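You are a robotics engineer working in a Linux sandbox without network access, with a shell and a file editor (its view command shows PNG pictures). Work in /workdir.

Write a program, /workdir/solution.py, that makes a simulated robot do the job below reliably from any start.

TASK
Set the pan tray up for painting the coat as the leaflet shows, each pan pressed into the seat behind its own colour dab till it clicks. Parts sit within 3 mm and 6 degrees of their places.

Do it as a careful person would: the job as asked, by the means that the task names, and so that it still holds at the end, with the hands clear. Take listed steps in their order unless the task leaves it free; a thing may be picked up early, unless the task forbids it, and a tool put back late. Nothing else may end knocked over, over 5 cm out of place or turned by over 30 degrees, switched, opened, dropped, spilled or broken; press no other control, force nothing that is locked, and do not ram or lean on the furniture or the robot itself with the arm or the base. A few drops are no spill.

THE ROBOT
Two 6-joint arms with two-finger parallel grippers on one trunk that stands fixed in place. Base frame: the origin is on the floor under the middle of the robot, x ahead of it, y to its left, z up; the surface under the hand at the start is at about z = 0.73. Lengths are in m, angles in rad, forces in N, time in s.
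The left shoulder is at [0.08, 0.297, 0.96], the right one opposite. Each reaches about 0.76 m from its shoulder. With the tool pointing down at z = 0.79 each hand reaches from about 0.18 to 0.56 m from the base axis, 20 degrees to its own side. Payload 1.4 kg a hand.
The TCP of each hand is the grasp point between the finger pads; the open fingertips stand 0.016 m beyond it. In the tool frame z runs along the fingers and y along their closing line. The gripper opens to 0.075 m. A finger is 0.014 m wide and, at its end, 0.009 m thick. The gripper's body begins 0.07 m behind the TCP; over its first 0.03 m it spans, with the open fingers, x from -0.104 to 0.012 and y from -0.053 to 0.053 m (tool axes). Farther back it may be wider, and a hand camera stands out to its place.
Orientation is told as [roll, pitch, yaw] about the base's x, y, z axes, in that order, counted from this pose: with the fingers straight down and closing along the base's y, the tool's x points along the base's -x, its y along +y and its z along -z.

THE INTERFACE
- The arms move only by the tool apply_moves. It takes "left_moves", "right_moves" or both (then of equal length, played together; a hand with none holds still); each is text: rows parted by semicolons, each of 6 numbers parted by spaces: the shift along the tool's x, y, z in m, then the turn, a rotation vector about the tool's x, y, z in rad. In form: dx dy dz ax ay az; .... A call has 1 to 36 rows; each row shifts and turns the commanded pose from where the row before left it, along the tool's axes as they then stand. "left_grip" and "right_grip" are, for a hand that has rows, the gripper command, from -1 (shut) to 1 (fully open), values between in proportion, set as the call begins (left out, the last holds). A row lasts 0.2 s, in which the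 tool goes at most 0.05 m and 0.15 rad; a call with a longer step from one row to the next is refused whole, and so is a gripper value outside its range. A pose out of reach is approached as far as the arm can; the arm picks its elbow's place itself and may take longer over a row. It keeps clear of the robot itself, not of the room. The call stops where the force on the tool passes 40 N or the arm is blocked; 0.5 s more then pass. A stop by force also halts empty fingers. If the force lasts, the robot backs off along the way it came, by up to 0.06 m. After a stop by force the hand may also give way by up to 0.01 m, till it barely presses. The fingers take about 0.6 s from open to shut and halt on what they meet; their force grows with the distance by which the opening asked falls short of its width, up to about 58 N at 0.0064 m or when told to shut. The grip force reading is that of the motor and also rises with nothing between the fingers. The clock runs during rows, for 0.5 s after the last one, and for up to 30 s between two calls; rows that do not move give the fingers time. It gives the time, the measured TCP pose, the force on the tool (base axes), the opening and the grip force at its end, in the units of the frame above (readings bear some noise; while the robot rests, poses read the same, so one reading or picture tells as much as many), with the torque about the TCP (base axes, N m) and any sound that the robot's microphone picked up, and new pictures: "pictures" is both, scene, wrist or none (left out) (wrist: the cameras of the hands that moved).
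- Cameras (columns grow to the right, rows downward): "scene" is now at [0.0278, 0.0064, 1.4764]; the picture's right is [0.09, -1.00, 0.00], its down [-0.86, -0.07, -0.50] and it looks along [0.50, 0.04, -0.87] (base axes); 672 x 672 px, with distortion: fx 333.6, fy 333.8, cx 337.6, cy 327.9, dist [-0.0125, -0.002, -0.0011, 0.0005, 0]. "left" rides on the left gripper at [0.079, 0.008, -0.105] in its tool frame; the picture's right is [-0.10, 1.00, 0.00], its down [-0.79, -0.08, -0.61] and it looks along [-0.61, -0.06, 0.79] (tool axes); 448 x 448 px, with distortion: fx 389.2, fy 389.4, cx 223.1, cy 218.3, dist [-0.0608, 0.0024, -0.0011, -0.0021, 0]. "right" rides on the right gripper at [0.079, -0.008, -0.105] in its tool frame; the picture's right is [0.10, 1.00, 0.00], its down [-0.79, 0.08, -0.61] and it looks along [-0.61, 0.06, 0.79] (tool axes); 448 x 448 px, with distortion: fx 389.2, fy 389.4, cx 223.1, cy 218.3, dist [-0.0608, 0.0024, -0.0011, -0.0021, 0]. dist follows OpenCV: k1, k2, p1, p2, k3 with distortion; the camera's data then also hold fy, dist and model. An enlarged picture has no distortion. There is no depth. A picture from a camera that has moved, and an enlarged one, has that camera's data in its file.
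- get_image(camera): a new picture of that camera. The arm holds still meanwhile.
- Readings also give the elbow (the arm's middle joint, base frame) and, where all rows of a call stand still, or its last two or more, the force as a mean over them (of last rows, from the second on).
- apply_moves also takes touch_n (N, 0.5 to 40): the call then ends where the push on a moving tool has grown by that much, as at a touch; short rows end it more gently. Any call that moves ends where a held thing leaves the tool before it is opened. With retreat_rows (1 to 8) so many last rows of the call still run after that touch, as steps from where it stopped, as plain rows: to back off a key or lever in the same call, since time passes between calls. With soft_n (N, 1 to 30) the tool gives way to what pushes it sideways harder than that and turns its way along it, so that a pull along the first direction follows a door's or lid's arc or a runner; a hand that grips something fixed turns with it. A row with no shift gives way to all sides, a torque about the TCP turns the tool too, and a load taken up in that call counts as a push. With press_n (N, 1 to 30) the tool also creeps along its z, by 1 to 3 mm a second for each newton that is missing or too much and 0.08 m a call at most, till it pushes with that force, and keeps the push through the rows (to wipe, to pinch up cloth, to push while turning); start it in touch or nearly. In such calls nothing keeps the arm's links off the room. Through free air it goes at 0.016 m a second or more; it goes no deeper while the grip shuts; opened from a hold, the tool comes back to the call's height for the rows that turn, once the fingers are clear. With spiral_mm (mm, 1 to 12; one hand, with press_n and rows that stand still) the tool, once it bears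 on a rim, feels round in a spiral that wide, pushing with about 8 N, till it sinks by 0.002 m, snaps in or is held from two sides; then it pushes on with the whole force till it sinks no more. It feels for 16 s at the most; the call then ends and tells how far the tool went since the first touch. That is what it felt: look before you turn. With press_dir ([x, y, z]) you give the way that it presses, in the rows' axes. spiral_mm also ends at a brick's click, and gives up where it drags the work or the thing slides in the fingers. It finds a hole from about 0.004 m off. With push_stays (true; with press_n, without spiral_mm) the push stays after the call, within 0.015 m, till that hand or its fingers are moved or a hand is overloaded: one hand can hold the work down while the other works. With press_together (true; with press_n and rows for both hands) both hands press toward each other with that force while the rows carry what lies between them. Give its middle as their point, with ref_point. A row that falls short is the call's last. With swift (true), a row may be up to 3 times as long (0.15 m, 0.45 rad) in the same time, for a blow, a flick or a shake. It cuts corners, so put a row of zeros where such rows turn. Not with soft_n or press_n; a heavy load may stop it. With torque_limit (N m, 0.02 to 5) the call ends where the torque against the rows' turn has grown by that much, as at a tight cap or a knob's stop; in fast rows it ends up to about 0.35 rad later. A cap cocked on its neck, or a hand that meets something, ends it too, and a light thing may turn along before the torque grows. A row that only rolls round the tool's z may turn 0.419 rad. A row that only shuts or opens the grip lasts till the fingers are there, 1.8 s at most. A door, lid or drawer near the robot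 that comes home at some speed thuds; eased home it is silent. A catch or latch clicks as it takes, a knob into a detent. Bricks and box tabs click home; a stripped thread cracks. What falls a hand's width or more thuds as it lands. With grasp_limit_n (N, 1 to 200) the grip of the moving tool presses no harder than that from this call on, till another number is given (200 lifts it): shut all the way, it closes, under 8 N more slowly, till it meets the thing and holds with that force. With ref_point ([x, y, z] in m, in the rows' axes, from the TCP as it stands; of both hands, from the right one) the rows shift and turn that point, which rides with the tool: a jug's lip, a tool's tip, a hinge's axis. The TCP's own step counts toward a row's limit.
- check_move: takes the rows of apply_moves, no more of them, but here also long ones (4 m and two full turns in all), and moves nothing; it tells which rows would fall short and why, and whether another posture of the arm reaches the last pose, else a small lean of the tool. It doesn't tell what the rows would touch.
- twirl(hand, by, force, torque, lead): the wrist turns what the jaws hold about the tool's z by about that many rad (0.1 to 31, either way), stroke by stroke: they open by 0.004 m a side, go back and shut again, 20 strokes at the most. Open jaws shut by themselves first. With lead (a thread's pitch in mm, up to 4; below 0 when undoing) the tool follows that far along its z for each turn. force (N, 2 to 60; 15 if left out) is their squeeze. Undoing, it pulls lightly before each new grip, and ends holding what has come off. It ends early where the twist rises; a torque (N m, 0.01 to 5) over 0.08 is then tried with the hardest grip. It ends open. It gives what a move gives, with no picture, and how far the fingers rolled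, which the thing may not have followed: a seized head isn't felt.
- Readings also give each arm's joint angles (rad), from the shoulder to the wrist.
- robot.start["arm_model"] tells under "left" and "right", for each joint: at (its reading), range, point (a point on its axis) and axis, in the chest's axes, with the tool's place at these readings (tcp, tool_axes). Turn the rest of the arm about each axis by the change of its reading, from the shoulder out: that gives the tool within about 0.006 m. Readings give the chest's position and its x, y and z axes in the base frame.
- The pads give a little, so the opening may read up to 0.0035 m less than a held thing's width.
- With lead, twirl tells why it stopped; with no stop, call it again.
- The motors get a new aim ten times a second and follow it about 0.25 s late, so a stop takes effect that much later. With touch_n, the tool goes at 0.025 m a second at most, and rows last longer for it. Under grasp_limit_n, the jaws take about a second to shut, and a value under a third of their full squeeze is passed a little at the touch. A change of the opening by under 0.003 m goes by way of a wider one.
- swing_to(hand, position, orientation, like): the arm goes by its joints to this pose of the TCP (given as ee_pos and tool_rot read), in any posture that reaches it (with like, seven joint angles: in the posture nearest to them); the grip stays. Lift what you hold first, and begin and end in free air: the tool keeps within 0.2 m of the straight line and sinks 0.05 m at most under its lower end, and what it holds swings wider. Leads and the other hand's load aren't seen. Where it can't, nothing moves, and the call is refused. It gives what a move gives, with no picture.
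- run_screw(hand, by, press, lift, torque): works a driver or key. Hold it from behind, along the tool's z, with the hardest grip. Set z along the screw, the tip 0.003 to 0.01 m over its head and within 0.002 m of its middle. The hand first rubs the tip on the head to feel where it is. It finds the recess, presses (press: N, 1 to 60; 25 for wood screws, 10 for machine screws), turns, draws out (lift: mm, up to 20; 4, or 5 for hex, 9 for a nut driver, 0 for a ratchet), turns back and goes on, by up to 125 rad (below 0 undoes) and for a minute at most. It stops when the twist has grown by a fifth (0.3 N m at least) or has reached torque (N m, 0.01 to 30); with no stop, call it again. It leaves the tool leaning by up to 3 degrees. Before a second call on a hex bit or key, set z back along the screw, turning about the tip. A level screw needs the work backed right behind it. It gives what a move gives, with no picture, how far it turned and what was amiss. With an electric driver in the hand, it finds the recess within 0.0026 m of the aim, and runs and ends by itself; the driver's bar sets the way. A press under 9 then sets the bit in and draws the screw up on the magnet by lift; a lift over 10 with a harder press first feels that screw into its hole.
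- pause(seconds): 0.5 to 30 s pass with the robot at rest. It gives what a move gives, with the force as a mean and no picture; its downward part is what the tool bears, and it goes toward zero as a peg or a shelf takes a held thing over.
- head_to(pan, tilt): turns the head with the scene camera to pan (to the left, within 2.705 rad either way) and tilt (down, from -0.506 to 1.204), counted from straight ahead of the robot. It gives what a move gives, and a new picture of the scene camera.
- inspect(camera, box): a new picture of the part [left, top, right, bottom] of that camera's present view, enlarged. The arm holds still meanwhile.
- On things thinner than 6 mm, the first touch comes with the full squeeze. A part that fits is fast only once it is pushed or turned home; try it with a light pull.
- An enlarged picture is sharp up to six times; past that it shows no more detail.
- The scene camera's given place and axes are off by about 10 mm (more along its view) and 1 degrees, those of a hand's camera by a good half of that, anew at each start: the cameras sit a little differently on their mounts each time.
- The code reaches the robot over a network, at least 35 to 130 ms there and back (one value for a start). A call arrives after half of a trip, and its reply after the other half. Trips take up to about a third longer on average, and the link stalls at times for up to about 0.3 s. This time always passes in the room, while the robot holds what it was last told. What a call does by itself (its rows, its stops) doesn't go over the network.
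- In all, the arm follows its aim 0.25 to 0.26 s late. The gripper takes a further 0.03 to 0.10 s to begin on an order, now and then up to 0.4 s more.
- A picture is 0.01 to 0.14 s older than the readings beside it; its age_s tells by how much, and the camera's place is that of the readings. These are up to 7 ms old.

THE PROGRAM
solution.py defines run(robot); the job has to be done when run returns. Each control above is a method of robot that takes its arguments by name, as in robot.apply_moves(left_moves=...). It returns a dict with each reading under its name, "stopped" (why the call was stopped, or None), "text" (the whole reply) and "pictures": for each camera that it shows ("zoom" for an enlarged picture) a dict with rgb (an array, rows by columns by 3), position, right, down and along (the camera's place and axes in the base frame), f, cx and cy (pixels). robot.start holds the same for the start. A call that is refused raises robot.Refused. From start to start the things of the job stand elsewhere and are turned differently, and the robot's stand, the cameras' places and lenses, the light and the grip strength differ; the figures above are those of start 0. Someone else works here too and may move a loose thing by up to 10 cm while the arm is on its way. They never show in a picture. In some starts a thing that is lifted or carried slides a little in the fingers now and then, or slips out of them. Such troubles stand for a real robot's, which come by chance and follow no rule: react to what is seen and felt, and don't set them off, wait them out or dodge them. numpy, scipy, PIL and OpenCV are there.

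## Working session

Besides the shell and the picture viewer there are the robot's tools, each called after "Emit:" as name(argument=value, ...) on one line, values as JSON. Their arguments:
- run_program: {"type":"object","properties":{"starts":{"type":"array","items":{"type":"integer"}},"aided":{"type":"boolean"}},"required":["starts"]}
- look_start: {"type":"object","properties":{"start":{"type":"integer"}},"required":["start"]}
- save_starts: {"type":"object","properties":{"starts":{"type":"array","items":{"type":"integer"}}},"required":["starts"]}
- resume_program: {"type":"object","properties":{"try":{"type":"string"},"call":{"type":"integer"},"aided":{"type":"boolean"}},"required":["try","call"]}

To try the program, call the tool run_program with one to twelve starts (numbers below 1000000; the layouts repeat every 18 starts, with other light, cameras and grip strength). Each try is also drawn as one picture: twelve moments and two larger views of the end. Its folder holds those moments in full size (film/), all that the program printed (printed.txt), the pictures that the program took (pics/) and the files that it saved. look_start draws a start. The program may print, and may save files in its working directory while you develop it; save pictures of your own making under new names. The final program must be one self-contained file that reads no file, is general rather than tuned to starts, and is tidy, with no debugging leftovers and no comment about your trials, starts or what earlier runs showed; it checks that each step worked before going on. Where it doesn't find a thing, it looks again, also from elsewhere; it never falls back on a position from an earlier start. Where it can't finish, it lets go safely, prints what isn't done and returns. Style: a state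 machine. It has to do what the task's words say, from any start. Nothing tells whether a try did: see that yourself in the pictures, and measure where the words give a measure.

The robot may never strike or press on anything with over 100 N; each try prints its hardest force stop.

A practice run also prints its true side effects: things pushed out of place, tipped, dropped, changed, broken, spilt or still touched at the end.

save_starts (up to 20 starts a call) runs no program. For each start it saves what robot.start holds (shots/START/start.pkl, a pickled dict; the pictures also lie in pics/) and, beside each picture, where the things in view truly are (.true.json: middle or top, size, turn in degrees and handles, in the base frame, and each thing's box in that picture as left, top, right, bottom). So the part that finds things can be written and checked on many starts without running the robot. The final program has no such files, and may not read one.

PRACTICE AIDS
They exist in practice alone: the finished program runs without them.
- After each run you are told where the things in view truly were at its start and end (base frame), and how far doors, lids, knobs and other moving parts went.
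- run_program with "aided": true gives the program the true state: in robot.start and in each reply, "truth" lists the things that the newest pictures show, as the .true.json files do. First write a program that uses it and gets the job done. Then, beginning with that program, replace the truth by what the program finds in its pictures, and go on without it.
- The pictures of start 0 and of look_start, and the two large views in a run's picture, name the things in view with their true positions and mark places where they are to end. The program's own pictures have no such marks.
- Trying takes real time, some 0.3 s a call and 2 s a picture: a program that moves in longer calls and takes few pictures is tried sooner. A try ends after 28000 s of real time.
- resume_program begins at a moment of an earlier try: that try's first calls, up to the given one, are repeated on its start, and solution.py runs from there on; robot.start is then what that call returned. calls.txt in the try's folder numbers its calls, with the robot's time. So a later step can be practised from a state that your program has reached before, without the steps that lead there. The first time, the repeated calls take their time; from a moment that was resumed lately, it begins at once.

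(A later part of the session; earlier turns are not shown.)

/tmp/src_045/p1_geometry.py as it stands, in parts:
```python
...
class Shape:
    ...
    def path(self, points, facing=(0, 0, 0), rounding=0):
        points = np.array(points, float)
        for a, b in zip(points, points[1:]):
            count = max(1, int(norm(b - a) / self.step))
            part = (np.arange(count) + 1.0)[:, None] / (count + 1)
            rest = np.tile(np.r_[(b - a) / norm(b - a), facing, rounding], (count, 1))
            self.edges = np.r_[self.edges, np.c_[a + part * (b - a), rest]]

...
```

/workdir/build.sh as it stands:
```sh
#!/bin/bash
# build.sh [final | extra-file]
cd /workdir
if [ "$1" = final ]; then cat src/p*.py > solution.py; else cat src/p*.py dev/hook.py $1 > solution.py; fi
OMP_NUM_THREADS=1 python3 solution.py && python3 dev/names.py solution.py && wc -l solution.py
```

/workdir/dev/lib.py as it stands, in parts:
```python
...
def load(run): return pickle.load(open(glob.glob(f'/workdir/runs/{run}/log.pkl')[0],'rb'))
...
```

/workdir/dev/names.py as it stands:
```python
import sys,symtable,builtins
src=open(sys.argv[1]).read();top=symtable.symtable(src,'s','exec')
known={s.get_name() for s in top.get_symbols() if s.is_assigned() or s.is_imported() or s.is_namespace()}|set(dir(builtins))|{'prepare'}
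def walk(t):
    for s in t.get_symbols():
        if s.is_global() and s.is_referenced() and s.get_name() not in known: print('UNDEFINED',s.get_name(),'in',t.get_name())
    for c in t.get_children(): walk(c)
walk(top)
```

Emit:
run_program(starts=[175,152], aided=true)

```text
start 175: the program ran to its end; ended at 326 s after 157 calls; force stops 0; side effects: none; picture: runs/049_start175/film.png
truly, at the start (base frame, m): steel dipper middle [0.397, -0.154, 0.753], turned -24.0 degrees; steel dipper middle [0.209, -0.164, 0.75], turned -55.0 degrees; black brush rest middle [0.39, -0.29, 0.747], turned 10.0 degrees; blue sable brush middle [0.276, -0.172, 0.751], turned 180.0 degrees; yellow sable brush middle [0.336, -0.172, 0.751], turned 180.0 degrees; olive green pan middle [0.27, 0.385, 0.745], turned -90.0 degrees; ultramarine blue pan middle [0.27, 0.327, 0.745], turned -90.0 degrees; lemon yellow pan middle [0.27, 0.269, 0.745], turned -90.0 degrees; crimson red pan middle [0.345, 0.385, 0.745], turned -90.0 degrees; chestnut orange pan middle [0.345, 0.327, 0.745], turned -90.0 degrees; rose pink pan middle [0.33, 0.267, 0.745], turned -99.0 degrees; white pan middle [0.42, 0.385, 0.745], turned -90.0 degrees; black pan middle [0.431, 0.327, 0.745], turned -159.0 degrees; violet pan middle [0.42, 0.269, 0.745], turned -90.0 degrees; umber brown pan middle [0.488, 0.392, 0.745], turned -138.0 degrees; pan tray middle [0.4, 0.08, 0.755], turned -90.0 degrees
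truly, at the end (base frame, m): steel dipper middle [0.468, -0.017, 0.764], turned 81.0 degrees; steel dipper middle [0.408, -0.018, 0.764], turned -65.0 degrees; mixing dish middle [0.503, -0.32, 0.739], turned -2.0 degrees; black brush rest middle [0.39, -0.29, 0.746], turned 10.0 degrees; blue sable brush middle [0.275, -0.172, 0.751], turned 1.0 degrees; yellow sable brush middle [0.336, -0.172, 0.751], turned 180.0 degrees; olive green pan middle [0.27, 0.385, 0.745], turned -90.0 degrees; ultramarine blue pan middle [0.27, 0.327, 0.745], turned -90.0 degrees; lemon yellow pan middle [0.27, 0.269, 0.745], turned -90.0 degrees; crimson red pan middle [0.345, 0.385, 0.745], turned -90.0 degrees; chestnut orange pan middle [0.345, 0.327, 0.745], turned -90.0 degrees; rose pink pan middle [0.33, 0.267, 0.745], turned -99.0 degrees; white pan middle [0.42, 0.385, 0.745], turned -90.0 degrees; black pan middle [0.431, 0.327, 0.745], turned -159.0 degrees; violet pan middle [0.42, 0.269, 0.745], turned -90.0 degrees; umber brown pan middle [0.488, 0.392, 0.745], turned -138.0 degrees
stuck at [ 190. -120.  857.] True False slack -0.0 16
parked at [220. 463. 981.] 17
[28] back dipper: FORCED bad seat
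put down tipped 9 [ 405. -130.  756.]
[98] front dipper: FORCED bad seat
put down tipped 16 [255. -10. 758.]
real 509 cpu 130 calls 157 catches 0 pops 0

start 152: the program ran to its end; ended at 315 s after 150 calls; force stops 0; side effects: none; picture: runs/049_start152/film.png
truly, at the start (base frame, m): steel dipper middle [0.293, -0.107, 0.753], turned 134.0 degrees; mixing dish middle [0.276, -0.194, 0.747], turned -170.0 degrees; black brush rest middle [0.453, -0.267, 0.75], turned 48.0 degrees; blue sable brush middle [0.326, -0.272, 0.751], turned -180.0 degrees; yellow sable brush middle [0.386, -0.272, 0.751], turned -180.0 degrees; olive green pan middle [0.32, 0.285, 0.745], turned -90.0 degrees; ultramarine blue pan middle [0.34, 0.239, 0.745], turned -22.0 degrees; lemon yellow pan middle [0.32, 0.169, 0.745], turned -90.0 degrees; crimson red pan middle [0.395, 0.285, 0.745], turned -90.0 degrees; chestnut orange pan middle [0.395, 0.227, 0.745], turned -90.0 degrees; rose pink pan middle [0.395, 0.169, 0.745], turned -90.0 degrees; white pan middle [0.453, 0.285, 0.745], turned -120.0 degrees; black pan middle [0.47, 0.227, 0.745], turned -90.0 degrees; violet pan middle [0.457, 0.163, 0.745], turned -40.0 degrees; umber brown pan middle [0.545, 0.285, 0.745], turned -90.0 degrees; pan tray middle [0.45, -0.02, 0.755], turned -90.0 degrees
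truly, at the end (base frame, m): steel dipper middle [0.519, -0.118, 0.764], turned -153.0 degrees; steel dipper middle [0.458, -0.118, 0.764], turned 116.0 degrees; mixing dish middle [0.276, -0.194, 0.747], turned -170.0 degrees; black brush rest middle [0.453, -0.267, 0.75], turned 48.0 degrees; blue sable brush middle [0.326, -0.272, 0.751], turned -180.0 degrees; yellow sable brush middle [0.386, -0.272, 0.751], turned -180.0 degrees; olive green pan middle [0.32, 0.285, 0.745], turned -90.0 degrees; ultramarine blue pan middle [0.34, 0.239, 0.745], turned -22.0 degrees; lemon yellow pan middle [0.32, 0.169, 0.745], turned -90.0 degrees; crimson red pan middle [0.395, 0.285, 0.745], turned -90.0 degrees; chestnut orange pan middle [0.395, 0.227, 0.745], turned -90.0 degrees; rose pink pan middle [0.395, 0.169, 0.745], turned -90.0 degrees; white pan middle [0.453, 0.285, 0.745], turned -120.0 degrees; black pan middle [0.47, 0.227, 0.745], turned -90.0 degrees; violet pan middle [0.457, 0.163, 0.745], turned -40.0 degrees; umber brown pan middle [0.545, 0.285, 0.745], turned -90.0 degrees
stuck at [ 195. -108.  866.] True False slack -0.5 16
parked at [214. 442. 979.] 17
[28] back dipper: FORCED bad seat
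put down tipped 9 [309.  -7. 756.]
[92] front dipper: FORCED bad seat
put down tipped 16 [309.  -7. 758.]
real 473 cpu 109 calls 150 catches 0 pops 0
```

```bash
cd /workdir; ./build.sh final; awk 'length>120' solution.py | wc -l; grep -n "open(\|pickle\|truth\|imwrite" solution.py | head; cp solution.py /tmp/final_050.py; rm -rf /tmp/src_050; cp -r src /tmp/src_050; diff /tmp/final_045.py solution.py | grep -c '^[<>]'
```

```text
1952 solution.py
0
67
```

Emit:
run_program(starts=[184,185,186,187,188,189,190,191,192,193,194,195])

```text
start 184: the program ran to its end; ended at 1155 s after 756 calls; force stops 0; side effects: none; picture: runs/050_start184/film.png
truly, at the start (base frame, m): steel dipper middle [0.594, -0.391, 0.745], turned -11.0 degrees; steel dipper middle [0.691, -0.317, 0.753], turned -177.0 degrees; mixing dish middle [0.577, -0.28, 0.747], turned -4.0 degrees; black brush rest middle [0.408, -0.086, 0.75], turned -52.0 degrees; blue sable brush middle [0.426, -0.272, 0.751], turned -180.0 degrees; yellow sable brush middle [0.486, -0.272, 0.751], turned -180.0 degrees; olive green pan middle [0.42, 0.285, 0.745], turned -90.0 degrees; ultramarine blue pan middle [0.42, 0.227, 0.745], turned -90.0 degrees; lemon yellow pan middle [0.407, 0.17, 0.745], turned -169.0 degrees; crimson red pan middle [0.495, 0.285, 0.745], turned -90.0 degrees; chestnut orange pan middle [0.495, 0.227, 0.745], turned -90.0 degrees; rose pink pan middle [0.51, 0.162, 0.745], turned -157.0 degrees; white pan middle [0.57, 0.285, 0.745], turned -90.0 degrees; black pan middle [0.57, 0.227, 0.745], turned -90.0 degrees; violet pan middle [0.584, 0.162, 0.745], turned -49.0 degrees; umber brown pan middle [0.655, 0.269, 0.745], turned -76.0 degrees
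truly, at the end (base frame, m): steel dipper middle [0.559, -0.118, 0.764], turned 15.0 degrees; steel dipper middle [0.619, -0.118, 0.764], turned -164.0 degrees; mixing dish middle [0.491, -0.118, 0.758], turned 2.0 degrees; black brush rest middle [0.487, 0.033, 0.761], turned 90.0 degrees; blue sable brush middle [0.5, 0.004, 0.77], turned -1.0 degrees; yellow sable brush middle [0.472, 0.005, 0.77], turned -1.0 degrees; olive green pan middle [0.555, 0.014, 0.756], turned -91.0 degrees; ultramarine blue pan middle [0.555, 0.051, 0.756], turned -90.0 degrees; lemon yellow pan middle [0.619, 0.051, 0.756], turned -91.0 degrees; crimson red pan middle [0.619, -0.023, 0.756], turned 90.0 degrees; chestnut orange pan middle [0.619, 0.014, 0.756], turned -90.0 degrees; rose pink pan middle [0.619, -0.06, 0.756], turned 90.0 degrees; white pan middle [0.619, 0.088, 0.756], turned -90.0 degrees; black pan middle [0.555, -0.06, 0.756], turned -90.0 degrees; violet pan middle [0.555, 0.088, 0.756], turned -90.0 degrees; umber brown pan middle [0.555, -0.023, 0.756], turned -90.0 degrees
pan 3 of the back row: it sits badly in the fingers

start 185: the program ran to its end; ended at 1279 s after 771 calls; force stops 0; side effects: none; picture: runs/050_start185/film.png
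truly, at the start (base frame, m): steel dipper middle [0.363, -0.085, 0.751], turned -172.0 degrees; mixing dish middle [0.586, -0.115, 0.747], turned -40.0 degrees; blue sable brush middle [0.426, -0.172, 0.751], turned -180.0 degrees; yellow sable brush middle [0.486, -0.172, 0.751], turned -180.0 degrees; olive green pan middle [0.42, 0.385, 0.745], turned -90.0 degrees; ultramarine blue pan middle [0.419, 0.336, 0.745], turned 31.0 degrees; lemon yellow pan middle [0.42, 0.269, 0.745], turned -90.0 degrees; crimson red pan middle [0.495, 0.385, 0.745], turned -90.0 degrees; chestnut orange pan middle [0.495, 0.327, 0.745], turned -90.0 degrees; rose pink pan middle [0.495, 0.269, 0.745], turned -90.0 degrees; white pan middle [0.57, 0.385, 0.745], turned -90.0 degrees; black pan middle [0.585, 0.322, 0.745], turned 147.0 degrees; violet pan middle [0.57, 0.269, 0.745], turned -90.0 degrees; pan tray work mat middle [0.54, 0.08, 0.742], turned -90.0 degrees; pan tray middle [0.55, 0.08, 0.755], turned -90.0 degrees
truly, at the end (base frame, m): steel dipper middle [0.559, -0.018, 0.765], turned 143.0 degrees; steel dipper middle [0.619, -0.018, 0.764], turned 75.0 degrees; mixing dish middle [0.491, -0.017, 0.758], turned -15.0 degrees; black brush rest middle [0.487, 0.133, 0.761], turned -90.0 degrees; blue sable brush middle [0.501, 0.104, 0.77], turned -180.0 degrees; yellow sable brush middle [0.473, 0.104, 0.77], turned -1.0 degrees; olive green pan middle [0.554, 0.114, 0.756], turned -90.0 degrees; ultramarine blue pan middle [0.554, 0.151, 0.756], turned 90.0 degrees; lemon yellow pan middle [0.618, 0.151, 0.756], turned -90.0 degrees; crimson red pan middle [0.618, 0.077, 0.756], turned -90.0 degrees; chestnut orange pan middle [0.618, 0.114, 0.756],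 turned -90.0 degrees; rose pink pan middle [0.618, 0.04, 0.756], turned -90.0 degrees; white pan middle [0.618, 0.188, 0.756], turned -90.0 degrees; black pan middle [0.554, 0.04, 0.756], turned 90.0 degrees; violet pan middle [0.554, 0.188, 0.756], turned -90.0 degrees; umber brown pan middle [0.554, 0.077, 0.756], turned 90.0 degrees
pan 5 of the back row: it sits badly in the fingers
pan 4 of the front row: it sits badly in the fingers
front dipper: it sits badly in the fingers
yellow brush: it does not sit in its seat

start 186: the program ran to its end; ended at 897 s after 573 calls; force stops 0; side effects: none; picture: runs/050_start186/film.png
truly, at the start (base frame, m): steel dipper middle [0.327, -0.02, 0.753], turned 159.0 degrees; steel dipper middle [0.607, -0.123, 0.753], turned 18.0 degrees; mixing dish middle [0.309, -0.178, 0.745], turned 150.0 degrees; blue sable brush middle [0.376, -0.172, 0.751], turned 180.0 degrees; yellow sable brush middle [0.436, -0.172, 0.751], turned 180.0 degrees; olive green pan middle [0.37, 0.385, 0.745], turned -90.0 degrees; ultramarine blue pan middle [0.37, 0.327, 0.745], turned -90.0 degrees; lemon yellow pan middle [0.37, 0.269, 0.745], turned -90.0 degrees; crimson red pan middle [0.445, 0.385, 0.745], turned -90.0 degrees; chestnut orange pan middle [0.445, 0.327, 0.745], turned -90.0 degrees; rose pink pan middle [0.445, 0.269, 0.745], turned -90.0 degrees; white pan middle [0.52, 0.385, 0.745], turned -90.0 degrees; black pan middle [0.533, 0.34, 0.745], turned 92.0 degrees; violet pan middle [0.53, 0.255, 0.745], turned 43.0 degrees; umber brown pan middle [0.6, 0.365, 0.745], turned 120.0 degrees; pan tray work mat middle [0.49, 0.08, 0.742], turned -90.0 degrees
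truly, at the end (base frame, m): steel dipper middle [0.509, -0.018, 0.764], turned 70.0 degrees; steel dipper middle [0.569, -0.018, 0.764], turned 31.0 degrees; mixing dish middle [0.44, -0.018, 0.758], turned -147.0 degrees; black brush rest middle [0.436, 0.133, 0.761], turned 90.0 degrees; blue sable brush middle [0.45, 0.105, 0.77], turned 0.0 degrees; yellow sable brush middle [0.422, 0.105, 0.77], turned 0.0 degrees; olive green pan middle [0.504, 0.114, 0.756], turned 90.0 degrees; ultramarine blue pan middle [0.504, 0.151, 0.756], turned 90.0 degrees; lemon yellow pan middle [0.568, 0.151, 0.756], turned -90.0 degrees; crimson red pan middle [0.568, 0.077, 0.756], turned -90.0 degrees; chestnut orange pan middle [0.568, 0.114, 0.756], turned -90.0 degrees; rose pink pan middle [0.568, 0.04, 0.756], turned -90.0 degrees; white pan middle [0.568, 0.188, 0.756], turned -91.0 degrees; black pan middle [0.504, 0.04, 0.756], turned 90.0 degrees; violet pan middle [0.504, 0.188, 0.756], turned 90.0 degrees; umber brown pan middle [0.504, 0.077, 0.756], turned 90.0 degrees

start 187: the program ran to its end; ended at 891 s after 560 calls; force stops 0; side effects: none; picture: runs/050_start187/film.png
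truly, at the start (base frame, m): steel dipper middle [0.498, -0.336, 0.749], turned -67.0 degrees; steel dipper middle [0.493, -0.221, 0.753], turned 47.0 degrees; mixing dish middle [0.399, -0.184, 0.747], turned 64.0 degrees; black brush rest middle [0.294, -0.34, 0.746], turned 141.0 degrees; blue sable brush middle [0.276, -0.222, 0.751], turned -180.0 degrees; yellow sable brush middle [0.336, -0.222, 0.751], turned -180.0 degrees; olive green pan middle [0.27, 0.335, 0.745], turned -90.0 degrees; ultramarine blue pan middle [0.263, 0.288, 0.745], turned 127.0 degrees; lemon yellow pan middle [0.27, 0.219, 0.745], turned -90.0 degrees; crimson red pan middle [0.345, 0.335, 0.745], turned -90.0 degrees; chestnut orange pan middle [0.345, 0.277, 0.745], turned -90.0 degrees; rose pink pan middle [0.345, 0.219, 0.745], turned -90.0 degrees; white pan middle [0.42, 0.335, 0.745], turned -90.0 degrees; black pan middle [0.42, 0.277, 0.745], turned -90.0 degrees; violet pan middle [0.42, 0.219, 0.745], turned -90.0 degrees; umber brown pan middle [0.5, 0.353, 0.745], turned 51.0 degrees
truly, at the end (base frame, m): steel dipper middle [0.409, -0.068, 0.764], turned 136.0 degrees; steel dipper middle [0.468, -0.067, 0.764], turned -93.0 degrees; mixing dish middle [0.34, -0.068, 0.758], turned 73.0 degrees; black brush rest middle [0.336, 0.083, 0.761], turned -90.0 degrees; blue sable brush middle [0.35, 0.055, 0.77], turned -180.0 degrees; yellow sable brush middle [0.322, 0.053, 0.77], turned -180.0 degrees; olive green pan middle [0.404, 0.064, 0.756], turned 90.0 degrees; ultramarine blue pan middle [0.404, 0.101, 0.756], turned 90.0 degrees; lemon yellow pan middle [0.468, 0.101, 0.756], turned -90.0 degrees; crimson red pan middle [0.468, 0.027, 0.756], turned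 90.0 degrees; chestnut orange pan middle [0.468, 0.064, 0.756], turned -90.0 degrees; rose pink pan middle [0.468, -0.01, 0.756], turned -90.0 degrees; white pan middle [0.468, 0.138, 0.756], turned -90.0 degrees; black pan middle [0.404, -0.01, 0.756], turned -90.0 degrees; violet pan middle [0.404, 0.138, 0.756], turned -91.0 degrees; umber brown pan middle [0.404, 0.027, 0.756], turned 90.0 degrees
yellow brush: it does not sit in its seat

start 188: the program ran to its end; ended at 1203 s after 776 calls; force stops 0; side effects: none; picture: runs/050_start188/film.png
truly, at the start (base frame, m): steel dipper middle [0.538, -0.38, 0.75], turned -131.0 degrees; steel dipper middle [0.293, -0.107, 0.753], turned 134.0 degrees; mixing dish middle [0.276, -0.194, 0.747], turned -170.0 degrees; black brush rest middle [0.453, -0.267, 0.75], turned 48.0 degrees; blue sable brush middle [0.326, -0.272, 0.751], turned 180.0 degrees; yellow sable brush middle [0.386, -0.272, 0.751], turned 180.0 degrees; olive green pan middle [0.32, 0.285, 0.745], turned -90.0 degrees; ultramarine blue pan middle [0.34, 0.239, 0.745], turned -22.0 degrees; lemon yellow pan middle [0.32, 0.169, 0.745], turned -90.0 degrees; crimson red pan middle [0.395, 0.285, 0.745], turned -90.0 degrees; chestnut orange pan middle [0.395, 0.227, 0.745], turned -90.0 degrees; rose pink pan middle [0.395, 0.169, 0.745], turned -90.0 degrees; white pan middle [0.453, 0.285, 0.745], turned -120.0 degrees; black pan middle [0.47, 0.227, 0.745], turned -90.0 degrees; violet pan middle [0.457, 0.163, 0.745], turned -40.0 degrees; umber brown pan middle [0.545, 0.285, 0.745], turned -90.0 degrees
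truly, at the end (base frame, m): steel dipper middle [0.519, -0.118, 0.764], turned -83.0 degrees; steel dipper middle [0.459, -0.118, 0.764], turned 164.0 degrees; mixing dish middle [0.391, -0.118, 0.758], turned -31.0 degrees; black brush rest middle [0.386, 0.033, 0.761], turned 90.0 degrees; blue sable brush middle [0.4, 0.005, 0.77], turned -179.0 degrees; yellow sable brush middle [0.372, 0.005, 0.77], turned -180.0 degrees; olive green pan middle [0.454, 0.014, 0.756], turned -90.0 degrees; ultramarine blue pan middle [0.454, 0.051, 0.756], turned -90.0 degrees; lemon yellow pan middle [0.518, 0.051, 0.756], turned -90.0 degrees; crimson red pan middle [0.518, -0.023, 0.756], turned 90.0 degrees; chestnut orange pan middle [0.518, 0.014, 0.756], turned -90.0 degrees; rose pink pan middle [0.518, -0.06, 0.756], turned 90.0 degrees; white pan middle [0.518, 0.088, 0.756], turned -90.0 degrees; black pan middle [0.454, -0.06, 0.756], turned -90.0 degrees; violet pan middle [0.454, 0.088, 0.756], turned -91.0 degrees; umber brown pan middle [0.454, -0.023, 0.756], turned -90.0 degrees

start 189: the program ran to its end; ended at 1099 s after 622 calls; force stops 0; side effects: none; picture: runs/050_start189/film.png
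truly, at the start (base frame, m): steel dipper middle [0.57, -0.277, 0.751], turned -136.0 degrees; steel dipper middle [0.654, -0.168, 0.745], turned -135.0 degrees; mixing dish middle [0.514, -0.134, 0.747], turned -19.0 degrees; black brush rest middle [0.482, -0.264, 0.75], turned 12.0 degrees; blue sable brush middle [0.326, -0.172, 0.751], turned -180.0 degrees; yellow sable brush middle [0.386, -0.172, 0.751], turned -180.0 degrees; olive green pan middle [0.32, 0.385, 0.745], turned -90.0 degrees; ultramarine blue pan middle [0.32, 0.327, 0.745], turned -90.0 degrees; lemon yellow pan middle [0.32, 0.269, 0.745], turned -90.0 degrees; crimson red pan middle [0.395, 0.385, 0.745], turned -90.0 degrees; chestnut orange pan middle [0.395, 0.327, 0.745], turned -90.0 degrees; rose pink pan middle [0.41, 0.282, 0.745], turned 103.0 degrees; white pan middle [0.47, 0.385, 0.745], turned -90.0 degrees; black pan middle [0.484, 0.345, 0.745], turned 83.0 degrees; violet pan middle [0.47, 0.269, 0.745], turned -90.0 degrees; umber brown pan middle [0.545, 0.385, 0.745], turned -90.0 degrees
truly, at the end (base frame, m): steel dipper middle [0.518, -0.018, 0.764], turned -29.0 degrees; steel dipper middle [0.459, -0.018, 0.764], turned -84.0 degrees; mixing dish middle [0.391, -0.018, 0.758], turned -8.0 degrees; black brush rest middle [0.386, 0.133, 0.761], turned -90.0 degrees; blue sable brush middle [0.4, 0.104, 0.77], turned 0.0 degrees; yellow sable brush middle [0.373, 0.104, 0.77], turned -180.0 degrees; olive green pan middle [0.454, 0.114, 0.756], turned 90.0 degrees; ultramarine blue pan middle [0.454, 0.151, 0.756], turned 90.0 degrees; lemon yellow pan middle [0.518, 0.151, 0.756], turned -90.0 degrees; crimson red pan middle [0.518, 0.077, 0.756], turned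 90.0 degrees; chestnut orange pan middle [0.518, 0.114, 0.756], turned 90.0 degrees; rose pink pan middle [0.518, 0.04, 0.756], turned 90.0 degrees; white pan middle [0.518, 0.188, 0.756], turned 89.0 degrees; black pan middle [0.454, 0.04, 0.756], turned -90.0 degrees; violet pan middle [0.454, 0.188, 0.756], turned -91.0 degrees; umber brown pan middle [0.454, 0.077, 0.756], turned -90.0 degrees

start 190: the program ran to its end; ended at 1222 s after 805 calls; force stops 0; side effects: none; picture: runs/050_start190/film.png
truly, at the start (base frame, m): mixing dish middle [0.304, -0.248, 0.744], turned -92.0 degrees; blue sable brush middle [0.376, -0.272, 0.751], turned 180.0 degrees; yellow sable brush middle [0.436, -0.272, 0.751], turned 180.0 degrees; olive green pan middle [0.37, 0.285, 0.745], turned -90.0 degrees; ultramarine blue pan middle [0.37, 0.227, 0.745], turned -90.0 degrees; lemon yellow pan middle [0.37, 0.169, 0.745], turned -90.0 degrees; crimson red pan middle [0.445, 0.285, 0.745], turned -90.0 degrees; chestnut orange pan middle [0.431, 0.218, 0.745], turned 158.0 degrees; rose pink pan middle [0.445, 0.169, 0.745], turned -90.0 degrees; white pan middle [0.52, 0.285, 0.745], turned -90.0 degrees; black pan middle [0.52, 0.227, 0.745], turned -90.0 degrees; violet pan middle [0.531, 0.179, 0.745], turned -52.0 degrees; umber brown pan middle [0.613, 0.277, 0.745], turned 38.0 degrees; pan tray middle [0.5, -0.02, 0.755], turned -90.0 degrees; pan tray work mat middle [0.49, -0.02, 0.742], turned -90.0 degrees
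truly, at the end (base frame, m): steel dipper middle [0.569, -0.117, 0.764], turned 157.0 degrees; steel dipper middle [0.509, -0.118, 0.764], turned 48.0 degrees; mixing dish middle [0.441, -0.118, 0.758], turned -1.0 degrees; black brush rest middle [0.436, 0.033, 0.761], turned 90.0 degrees; blue sable brush middle [0.45, 0.005, 0.77], turned -180.0 degrees; yellow sable brush middle [0.422, 0.004, 0.77], turned -180.0 degrees; olive green pan middle [0.504, 0.014, 0.756], turned -90.0 degrees; ultramarine blue pan middle [0.504, 0.051, 0.756], turned -90.0 degrees; lemon yellow pan middle [0.568, 0.051, 0.756], turned -90.0 degrees; crimson red pan middle [0.568, -0.023, 0.756], turned 90.0 degrees; chestnut orange pan middle [0.568, 0.014, 0.756], turned 90.0 degrees; rose pink pan middle [0.568, -0.06, 0.756], turned 90.0 degrees; white pan middle [0.568, 0.088, 0.756], turned -90.0 degrees; black pan middle [0.504, -0.06, 0.756], turned -90.0 degrees; violet pan middle [0.504, 0.088, 0.756], turned -90.0 degrees; umber brown pan middle [0.504, -0.023, 0.756], turned 91.0 degrees
pan 4 of the front row: it does not sit in its seat

start 191: the program ran to its end; ended at 938 s after 594 calls; force stops 0; side effects: none; picture: runs/050_start191/film.png
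truly, at the start (base frame, m): steel dipper middle [0.355, -0.067, 0.749], turned -158.0 degrees; steel dipper middle [0.356, -0.26, 0.749], turned -42.0 degrees; mixing dish middle [0.555, -0.174, 0.747], turned -150.0 degrees; black brush rest middle [0.604, -0.376, 0.742], turned 20.0 degrees; blue sable brush middle [0.426, -0.222, 0.751], turned 180.0 degrees; yellow sable brush middle [0.486, -0.222, 0.751], turned 180.0 degrees; olive green pan middle [0.42, 0.335, 0.745], turned -90.0 degrees; ultramarine blue pan middle [0.415, 0.286, 0.745], turned 160.0 degrees; lemon yellow pan middle [0.402, 0.22, 0.745], turned 152.0 degrees; crimson red pan middle [0.495, 0.335, 0.745], turned -90.0 degrees; chestnut orange pan middle [0.495, 0.277, 0.745], turned -90.0 degrees; rose pink pan middle [0.495, 0.219, 0.745], turned -90.0 degrees; white pan middle [0.559, 0.355, 0.745], turned -104.0 degrees; black pan middle [0.57, 0.277, 0.745], turned -90.0 degrees; violet pan middle [0.558, 0.229, 0.745], turned -71.0 degrees; umber brown pan middle [0.645, 0.335, 0.745], turned -90.0 degrees
truly, at the end (base frame, m): steel dipper middle [0.619, -0.068, 0.764], turned 109.0 degrees; steel dipper middle [0.559, -0.068, 0.764], turned -115.0 degrees; mixing dish middle [0.49, -0.068, 0.758], turned -157.0 degrees; black brush rest middle [0.487, 0.083, 0.761], turned 90.0 degrees; blue sable brush middle [0.501, 0.054, 0.77], turned -1.0 degrees; yellow sable brush middle [0.473, 0.055, 0.77], turned -1.0 degrees; olive green pan middle [0.554, 0.064, 0.756], turned -90.0 degrees; ultramarine blue pan middle [0.554, 0.101, 0.756], turned 90.0 degrees; lemon yellow pan middle [0.618, 0.101, 0.756], turned 90.0 degrees; crimson red pan middle [0.618, 0.027, 0.756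], turned -90.0 degrees; chestnut orange pan middle [0.618, 0.064, 0.756], turned -90.0 degrees; rose pink pan middle [0.618, -0.01, 0.756], turned -90.0 degrees; white pan middle [0.618, 0.138, 0.756], turned -90.0 degrees; black pan middle [0.554, -0.01, 0.756], turned -90.0 degrees; violet pan middle [0.554, 0.138, 0.756], turned -90.0 degrees; umber brown pan middle [0.554, 0.027, 0.756], turned -90.0 degrees
pan 2 of the back row: it is not where it was

start 192: the program ran to its end; ended at 893 s after 518 calls; force stops 0; side effects: none; picture: runs/050_start192/film.png
truly, at the start (base frame, m): steel dipper middle [0.459, -0.219, 0.753], turned -73.0 degrees; steel dipper middle [0.525, -0.299, 0.749], turned -179.0 degrees; mixing dish middle [0.389, -0.334, 0.744], turned 60.0 degrees; black brush rest middle [0.258, -0.35, 0.742], turned -137.0 degrees; blue sable brush middle [0.226, -0.222, 0.751], turned -180.0 degrees; yellow sable brush middle [0.286, -0.222, 0.751], turned -180.0 degrees; olive green pan middle [0.22, 0.335, 0.745], turned -90.0 degrees; ultramarine blue pan middle [0.22, 0.277, 0.745], turned -90.0 degrees; lemon yellow pan middle [0.22, 0.219, 0.745], turned -90.0 degrees; crimson red pan middle [0.295, 0.335, 0.745], turned -90.0 degrees; chestnut orange pan middle [0.295, 0.277, 0.745], turned -90.0 degrees; rose pink pan middle [0.276, 0.231, 0.745], turned 47.0 degrees; white pan middle [0.37, 0.335, 0.745], turned -90.0 degrees; black pan middle [0.37, 0.277, 0.745], turned -90.0 degrees; violet pan middle [0.37, 0.219, 0.745], turned -90.0 degrees; umber brown pan middle [0.427, 0.315, 0.745], turned 136.0 degrees
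truly, at the end (base frame, m): steel dipper middle [0.418, -0.068, 0.764], turned 137.0 degrees; steel dipper middle [0.359, -0.068, 0.764], turned 27.0 degrees; mixing dish middle [0.29, -0.068, 0.758], turned 115.0 degrees; black brush rest middle [0.286, 0.083, 0.761], turned -90.0 degrees; blue sable brush middle [0.301, 0.055, 0.77], turned -180.0 degrees; yellow sable brush middle [0.272, 0.055, 0.77], turned -180.0 degrees; olive green pan middle [0.354, 0.064, 0.756], turned -90.0 degrees; ultramarine blue pan middle [0.354, 0.101, 0.756], turned -90.0 degrees; lemon yellow pan middle [0.418, 0.101, 0.756], turned -90.0 degrees; crimson red pan middle [0.418, 0.027, 0.756], turned 89.0 degrees; chestnut orange pan middle [0.418, 0.064, 0.756], turned 90.0 degrees; rose pink pan middle [0.418, -0.01, 0.756], turned -91.0 degrees; white pan middle [0.418, 0.138, 0.756], turned -90.0 degrees; black pan middle [0.354, -0.01, 0.756], turned -90.0 degrees; violet pan middle [0.354, 0.138, 0.756], turned -91.0 degrees; umber brown pan middle [0.354, 0.027, 0.756], turned 89.0 degrees

start 193: the program ran to its end; ended at 836 s after 485 calls; force stops 0; side effects: none; picture: runs/050_start193/film.png
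truly, at the start (base frame, m): steel dipper middle [0.397, -0.154, 0.753], turned -24.0 degrees; steel dipper middle [0.209, -0.164, 0.75], turned -55.0 degrees; black brush rest middle [0.39, -0.29, 0.747], turned 10.0 degrees; blue sable brush middle [0.276, -0.172, 0.751], turned 180.0 degrees; yellow sable brush middle [0.336, -0.172, 0.751], turned 180.0 degrees; olive green pan middle [0.27, 0.385, 0.745], turned -90.0 degrees; ultramarine blue pan middle [0.27, 0.327, 0.745], turned -90.0 degrees; lemon yellow pan middle [0.27, 0.269, 0.745], turned -90.0 degrees; crimson red pan middle [0.345, 0.385, 0.745], turned -90.0 degrees; chestnut orange pan middle [0.345, 0.327, 0.745], turned -90.0 degrees; rose pink pan middle [0.33, 0.267, 0.745], turned -99.0 degrees; white pan middle [0.42, 0.385, 0.745], turned -90.0 degrees; black pan middle [0.431, 0.327, 0.745], turned -159.0 degrees; violet pan middle [0.42, 0.269, 0.745], turned -90.0 degrees; umber brown pan middle [0.488, 0.392, 0.745], turned -138.0 degrees; pan tray middle [0.4, 0.08, 0.755], turned -90.0 degrees
truly, at the end (base frame, m): steel dipper middle [0.469, -0.018, 0.764], turned -174.0 degrees; steel dipper middle [0.409, -0.018, 0.764], turned 131.0 degrees; mixing dish middle [0.34, -0.019, 0.758], turned 43.0 degrees; black brush rest middle [0.336, 0.132, 0.761], turned 90.0 degrees; blue sable brush middle [0.35, 0.104, 0.77], turned -180.0 degrees; yellow sable brush middle [0.322, 0.106, 0.77], turned -180.0 degrees; olive green pan middle [0.404, 0.114, 0.756], turned 90.0 degrees; ultramarine blue pan middle [0.404, 0.151, 0.756], turned 90.0 degrees; lemon yellow pan middle [0.468, 0.151, 0.756], turned -90.0 degrees; crimson red pan middle [0.468, 0.077, 0.756], turned 90.0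 degrees; chestnut orange pan middle [0.468, 0.114, 0.756], turned 90.0 degrees; rose pink pan middle [0.468, 0.04, 0.756], turned 90.0 degrees; white pan middle [0.468, 0.188, 0.756], turned -91.0 degrees; black pan middle [0.404, 0.04, 0.756], turned 90.0 degrees; violet pan middle [0.404, 0.188, 0.756], turned -90.0 degrees; umber brown pan middle [0.404, 0.077, 0.756], turned 90.0 degrees

start 194: the program ran to its end; ended at 997 s after 584 calls; force stops 0; side effects: none; picture: runs/050_start194/film.png
truly, at the start (base frame, m): steel dipper middle [0.368, -0.314, 0.745], turned 19.0 degrees; mixing dish middle [0.275, 0.055, 0.747], turned -51.0 degrees; black brush rest middle [0.574, -0.169, 0.75], turned -24.0 degrees; blue sable brush middle [0.326, -0.172, 0.751], turned 180.0 degrees; yellow sable brush middle [0.386, -0.172, 0.751], turned 180.0 degrees; olive green pan middle [0.32, 0.385, 0.745], turned -90.0 degrees; ultramarine blue pan middle [0.32, 0.327, 0.745], turned -90.0 degrees; lemon yellow pan middle [0.32, 0.269, 0.745], turned -90.0 degrees; crimson red pan middle [0.395, 0.385, 0.745], turned -90.0 degrees; chestnut orange pan middle [0.395, 0.327, 0.745], turned -90.0 degrees; rose pink pan middle [0.395, 0.269, 0.745], turned -90.0 degrees; white pan middle [0.47, 0.385, 0.745], turned -90.0 degrees; black pan middle [0.47, 0.327, 0.745], turned -90.0 degrees; violet pan middle [0.47, 0.269, 0.745], turned -90.0 degrees; umber brown pan middle [0.545, 0.385, 0.745], turned -90.0 degrees; pan tray middle [0.45, 0.08, 0.755], turned -90.0 degrees
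truly, at the end (base frame, m): steel dipper middle [0.459, -0.018, 0.764], turned 140.0 degrees; steel dipper middle [0.519, -0.018, 0.764], turned -50.0 degrees; mixing dish middle [0.391, -0.019, 0.758], turned -37.0 degrees; black brush rest middle [0.386, 0.133, 0.761], turned 90.0 degrees; blue sable brush middle [0.401, 0.105, 0.77], turned -178.0 degrees; yellow sable brush middle [0.372, 0.105, 0.77], turned -1.0 degrees; olive green pan middle [0.454, 0.114, 0.756], turned 90.0 degrees; ultramarine blue pan middle [0.454, 0.151, 0.756], turned 90.0 degrees; lemon yellow pan middle [0.518, 0.151, 0.756], turned -90.0 degrees; crimson red pan middle [0.518, 0.077, 0.756], turned -90.0 degrees; chestnut orange pan middle [0.518, 0.114, 0.756], turned 90.0 degrees; rose pink pan middle [0.518, 0.04, 0.756], turned -90.0 degrees; white pan middle [0.518, 0.188, 0.756], turned 90.0 degrees; black pan middle [0.454, 0.04, 0.756], turned 90.0 degrees; violet pan middle [0.454, 0.188, 0.756], turned -90.0 degrees; umber brown pan middle [0.454, 0.077, 0.756], turned -90.0 degrees

start 195: the program ran to its end; ended at 1230 s after 720 calls; force stops 0; side effects: none; picture: runs/050_start195/film.png
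truly, at the start (base frame, m): mixing dish middle [0.608, -0.202, 0.747], turned -81.0 degrees; black brush rest middle [0.397, -0.095, 0.75], turned 63.0 degrees; blue sable brush middle [0.426, -0.222, 0.751], turned 180.0 degrees; yellow sable brush middle [0.486, -0.222, 0.751], turned 180.0 degrees; olive green pan middle [0.42, 0.335, 0.745], turned -90.0 degrees; ultramarine blue pan middle [0.42, 0.277, 0.745], turned -90.0 degrees; lemon yellow pan middle [0.417, 0.207, 0.745], turned 53.0 degrees; crimson red pan middle [0.495, 0.335, 0.745], turned -90.0 degrees; chestnut orange pan middle [0.475, 0.275, 0.745], turned 52.0 degrees; rose pink pan middle [0.495, 0.219, 0.745], turned -90.0 degrees; white pan middle [0.551, 0.335, 0.745], turned -148.0 degrees; black pan middle [0.57, 0.277, 0.745], turned -90.0 degrees; violet pan middle [0.57, 0.219, 0.745], turned -90.0 degrees; umber brown pan middle [0.645, 0.335, 0.745], turned -90.0 degrees; pan tray work mat middle [0.54, 0.03, 0.742], turned -90.0 degrees; pan tray middle [0.55, 0.03, 0.755], turned -90.0 degrees
truly, at the end (base frame, m): steel dipper middle [0.619, -0.068, 0.764], turned 33.0 degrees; steel dipper middle [0.559, -0.068, 0.764], turned -21.0 degrees; mixing dish middle [0.491, -0.068, 0.758], turned -86.0 degrees; black brush rest middle [0.487, 0.082, 0.761], turned 90.0 degrees; blue sable brush middle [0.501, 0.054, 0.77], turned -1.0 degrees; yellow sable brush middle [0.472, 0.054, 0.77], turned -1.0 degrees; olive green pan middle [0.555, 0.064, 0.756], turned -90.0 degrees; ultramarine blue pan middle [0.555, 0.101, 0.756], turned -90.0 degrees; lemon yellow pan middle [0.619, 0.101, 0.756], turned 90.0 degrees; crimson red pan middle [0.618, 0.027, 0.756], turned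 -90.0 degrees; chestnut orange pan middle [0.619, 0.064, 0.756], turned 90.0 degrees; rose pink pan middle [0.618, -0.01, 0.756], turned 90.0 degrees; white pan middle [0.619, 0.138, 0.756], turned -90.0 degrees; black pan middle [0.554, -0.01, 0.756], turned -91.0 degrees; violet pan middle [0.555, 0.138, 0.756], turned -90.0 degrees; umber brown pan middle [0.554, 0.027, 0.756], turned -90.0 degrees
blue brush: it does not sit in its seat
```

```bash
cd /workdir; cat > /tmp/q7.py <<'EOF'
import cv2,numpy as np,glob,sys,json,os
mid={0:(450,30),1:(550,30),11:(550,30),15:(550,30),2:(500,130),3:(550,80),5:(550,80),4:(550,-20),6:(500,80),7:(400,30),8:(450,-20),16:(450,-20),17:(450,-20),9:(450,80),14:(450,80),10:(500,-20),12:(350,30),13:(400,80)}
run=sys.argv[1]; ims=[]
for s in map(int,sys.argv[2:]):
    fs=sorted(glob.glob(f'runs/{run}_start{s}/pics/*_zoom.png'),key=lambda f:int(os.path.basename(f).split('_')[0]))
    f=fs[-2]; j=json.load(open(f[:-3]+'json')); im=cv2.imread(f)
    R=np.c_[j['right'],j['down'],j['along']]; x,y=mid[s%18]
    P=np.array([(x+a,y+b,750) for a,b in ((125,165),(125,-165),(-125,-165),(-125,165))])/1000.
    L=(P-j['position'])@R; uv=L[:,:2]/L[:,2:]*j['f']+(j['cx'],j['cy'])
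    H=cv2.getPerspectiveTransform(np.float32(uv),np.float32([(0,0),(460,0),(460,350),(0,350)]))
    o=cv2.warpPerspective(im,H,(460,350),flags=cv2.INTER_CUBIC); o=np.uint8(255*(o/255.)**0.8); cv2.putText(o,str(s),(4,18),0,0.6,(0,255,255),2); ims.append(o)
while len(ims)%4: ims.append(ims[0]*0)
cv2.imwrite('/tmp/ends.jpg',np.vstack([np.hstack(ims[k:k+4]) for k in range(0,len(ims),4)]),[1,90])
EOF
python3 /tmp/q7.py 050 $(seq 184 195); grep -c "Not done" runs/050_*/printed.txt | tr '\n' ' '
```

```text
runs/050_start184/printed.txt:0 runs/050_start185/printed.txt:0 runs/050_start186/printed.txt:0 runs/050_start187/printed.txt:0 runs/050_start188/printed.txt:0 runs/050_start189/printed.txt:0 runs/050_start190/printed.txt:0 runs/050_start191/printed.txt:0 runs/050_start192/printed.txt:0 runs/050_start193/printed.txt:0 runs/050_start194/printed.txt:0 runs/050_start195/printed.txt:0 
```

View /tmp/ends.jpg

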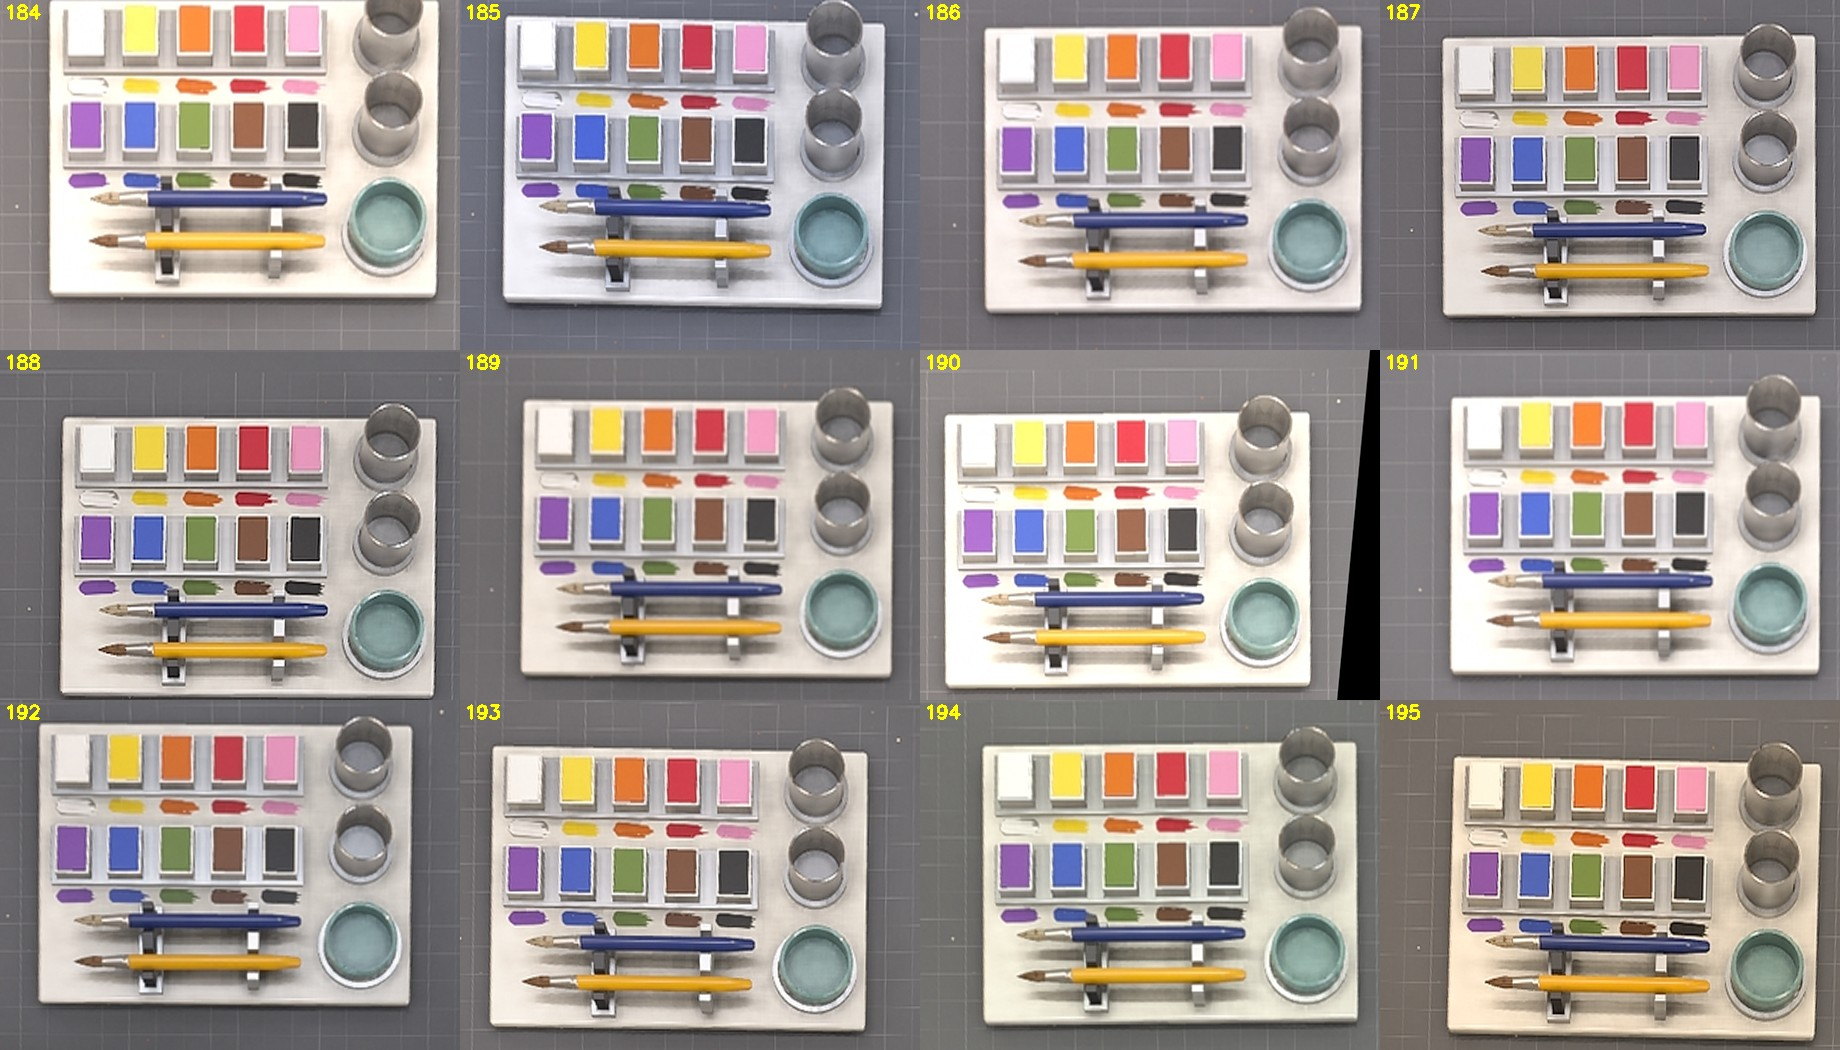

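```bash
cd /workdir; cmp solution.py /tmp/final_050.py && echo same; wc -l solution.py; python3 -m py_compile solution.py && echo compiles; grep -n -i -E "truth|open\(|pickle|imwrite|\.save\(|debug|TODO" solution.py | head; cat /tmp/q7.py; ls /workdir
```

```text
same
1952 solution.py
compiles
import cv2,numpy as np,glob,sys,json,os
mid={0:(450,30),1:(550,30),11:(550,30),15:(550,30),2:(500,130),3:(550,80),5:(550,80),4:(550,-20),6:(500,80),7:(400,30),8:(450,-20),16:(450,-20),17:(450,-20),9:(450,80),14:(450,80),10:(500,-20),12:(350,30),13:(400,80)}
run=sys.argv[1]; ims=[]
for s in map(int,sys.argv[2:]):
    fs=sorted(glob.glob(f'runs/{run}_start{s}/pics/*_zoom.png'),key=lambda f:int(os.path.basename(f).split('_')[0]))
    f=fs[-2]; j=json.load(open(f[:-3]+'json')); im=cv2.imread(f)
    R=np.c_[j['right'],j['down'],j['along']]; x,y=mid[s%18]
    P=np.array([(x+a,y+b,750) for a,b in ((125,165),(125,-165),(-125,-165),(-125,165))])/1000.
    L=(P-j['position'])@R; uv=L[:,:2]/L[:,2:]*j['f']+(j['cx'],j['cy'])
    H=cv2.getPerspectiveTransform(np.float32(uv),np.float32([(0,0),(460,0),(460,350),(0,350)]))
    o=cv2.warpPerspective(im,H,(460,350),flags=cv2.INTER_CUBIC); o=np.uint8(255*(o/255.)**0.8); cv2.putText(o,str(s),(4,18),0,0.6,(0,255,255),2); ims.append(o)
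while len(ims)%4: ims.append(ims[0]*0)
cv2.imwrite('/tmp/ends.jpg',np.vstack([np.hstack(ims[k:k+4]) for k in range(0,len(ims),4)]),[1,90])
__pycache__
build.sh
dev
pics
runs
shots
solution.py
src
start0
```

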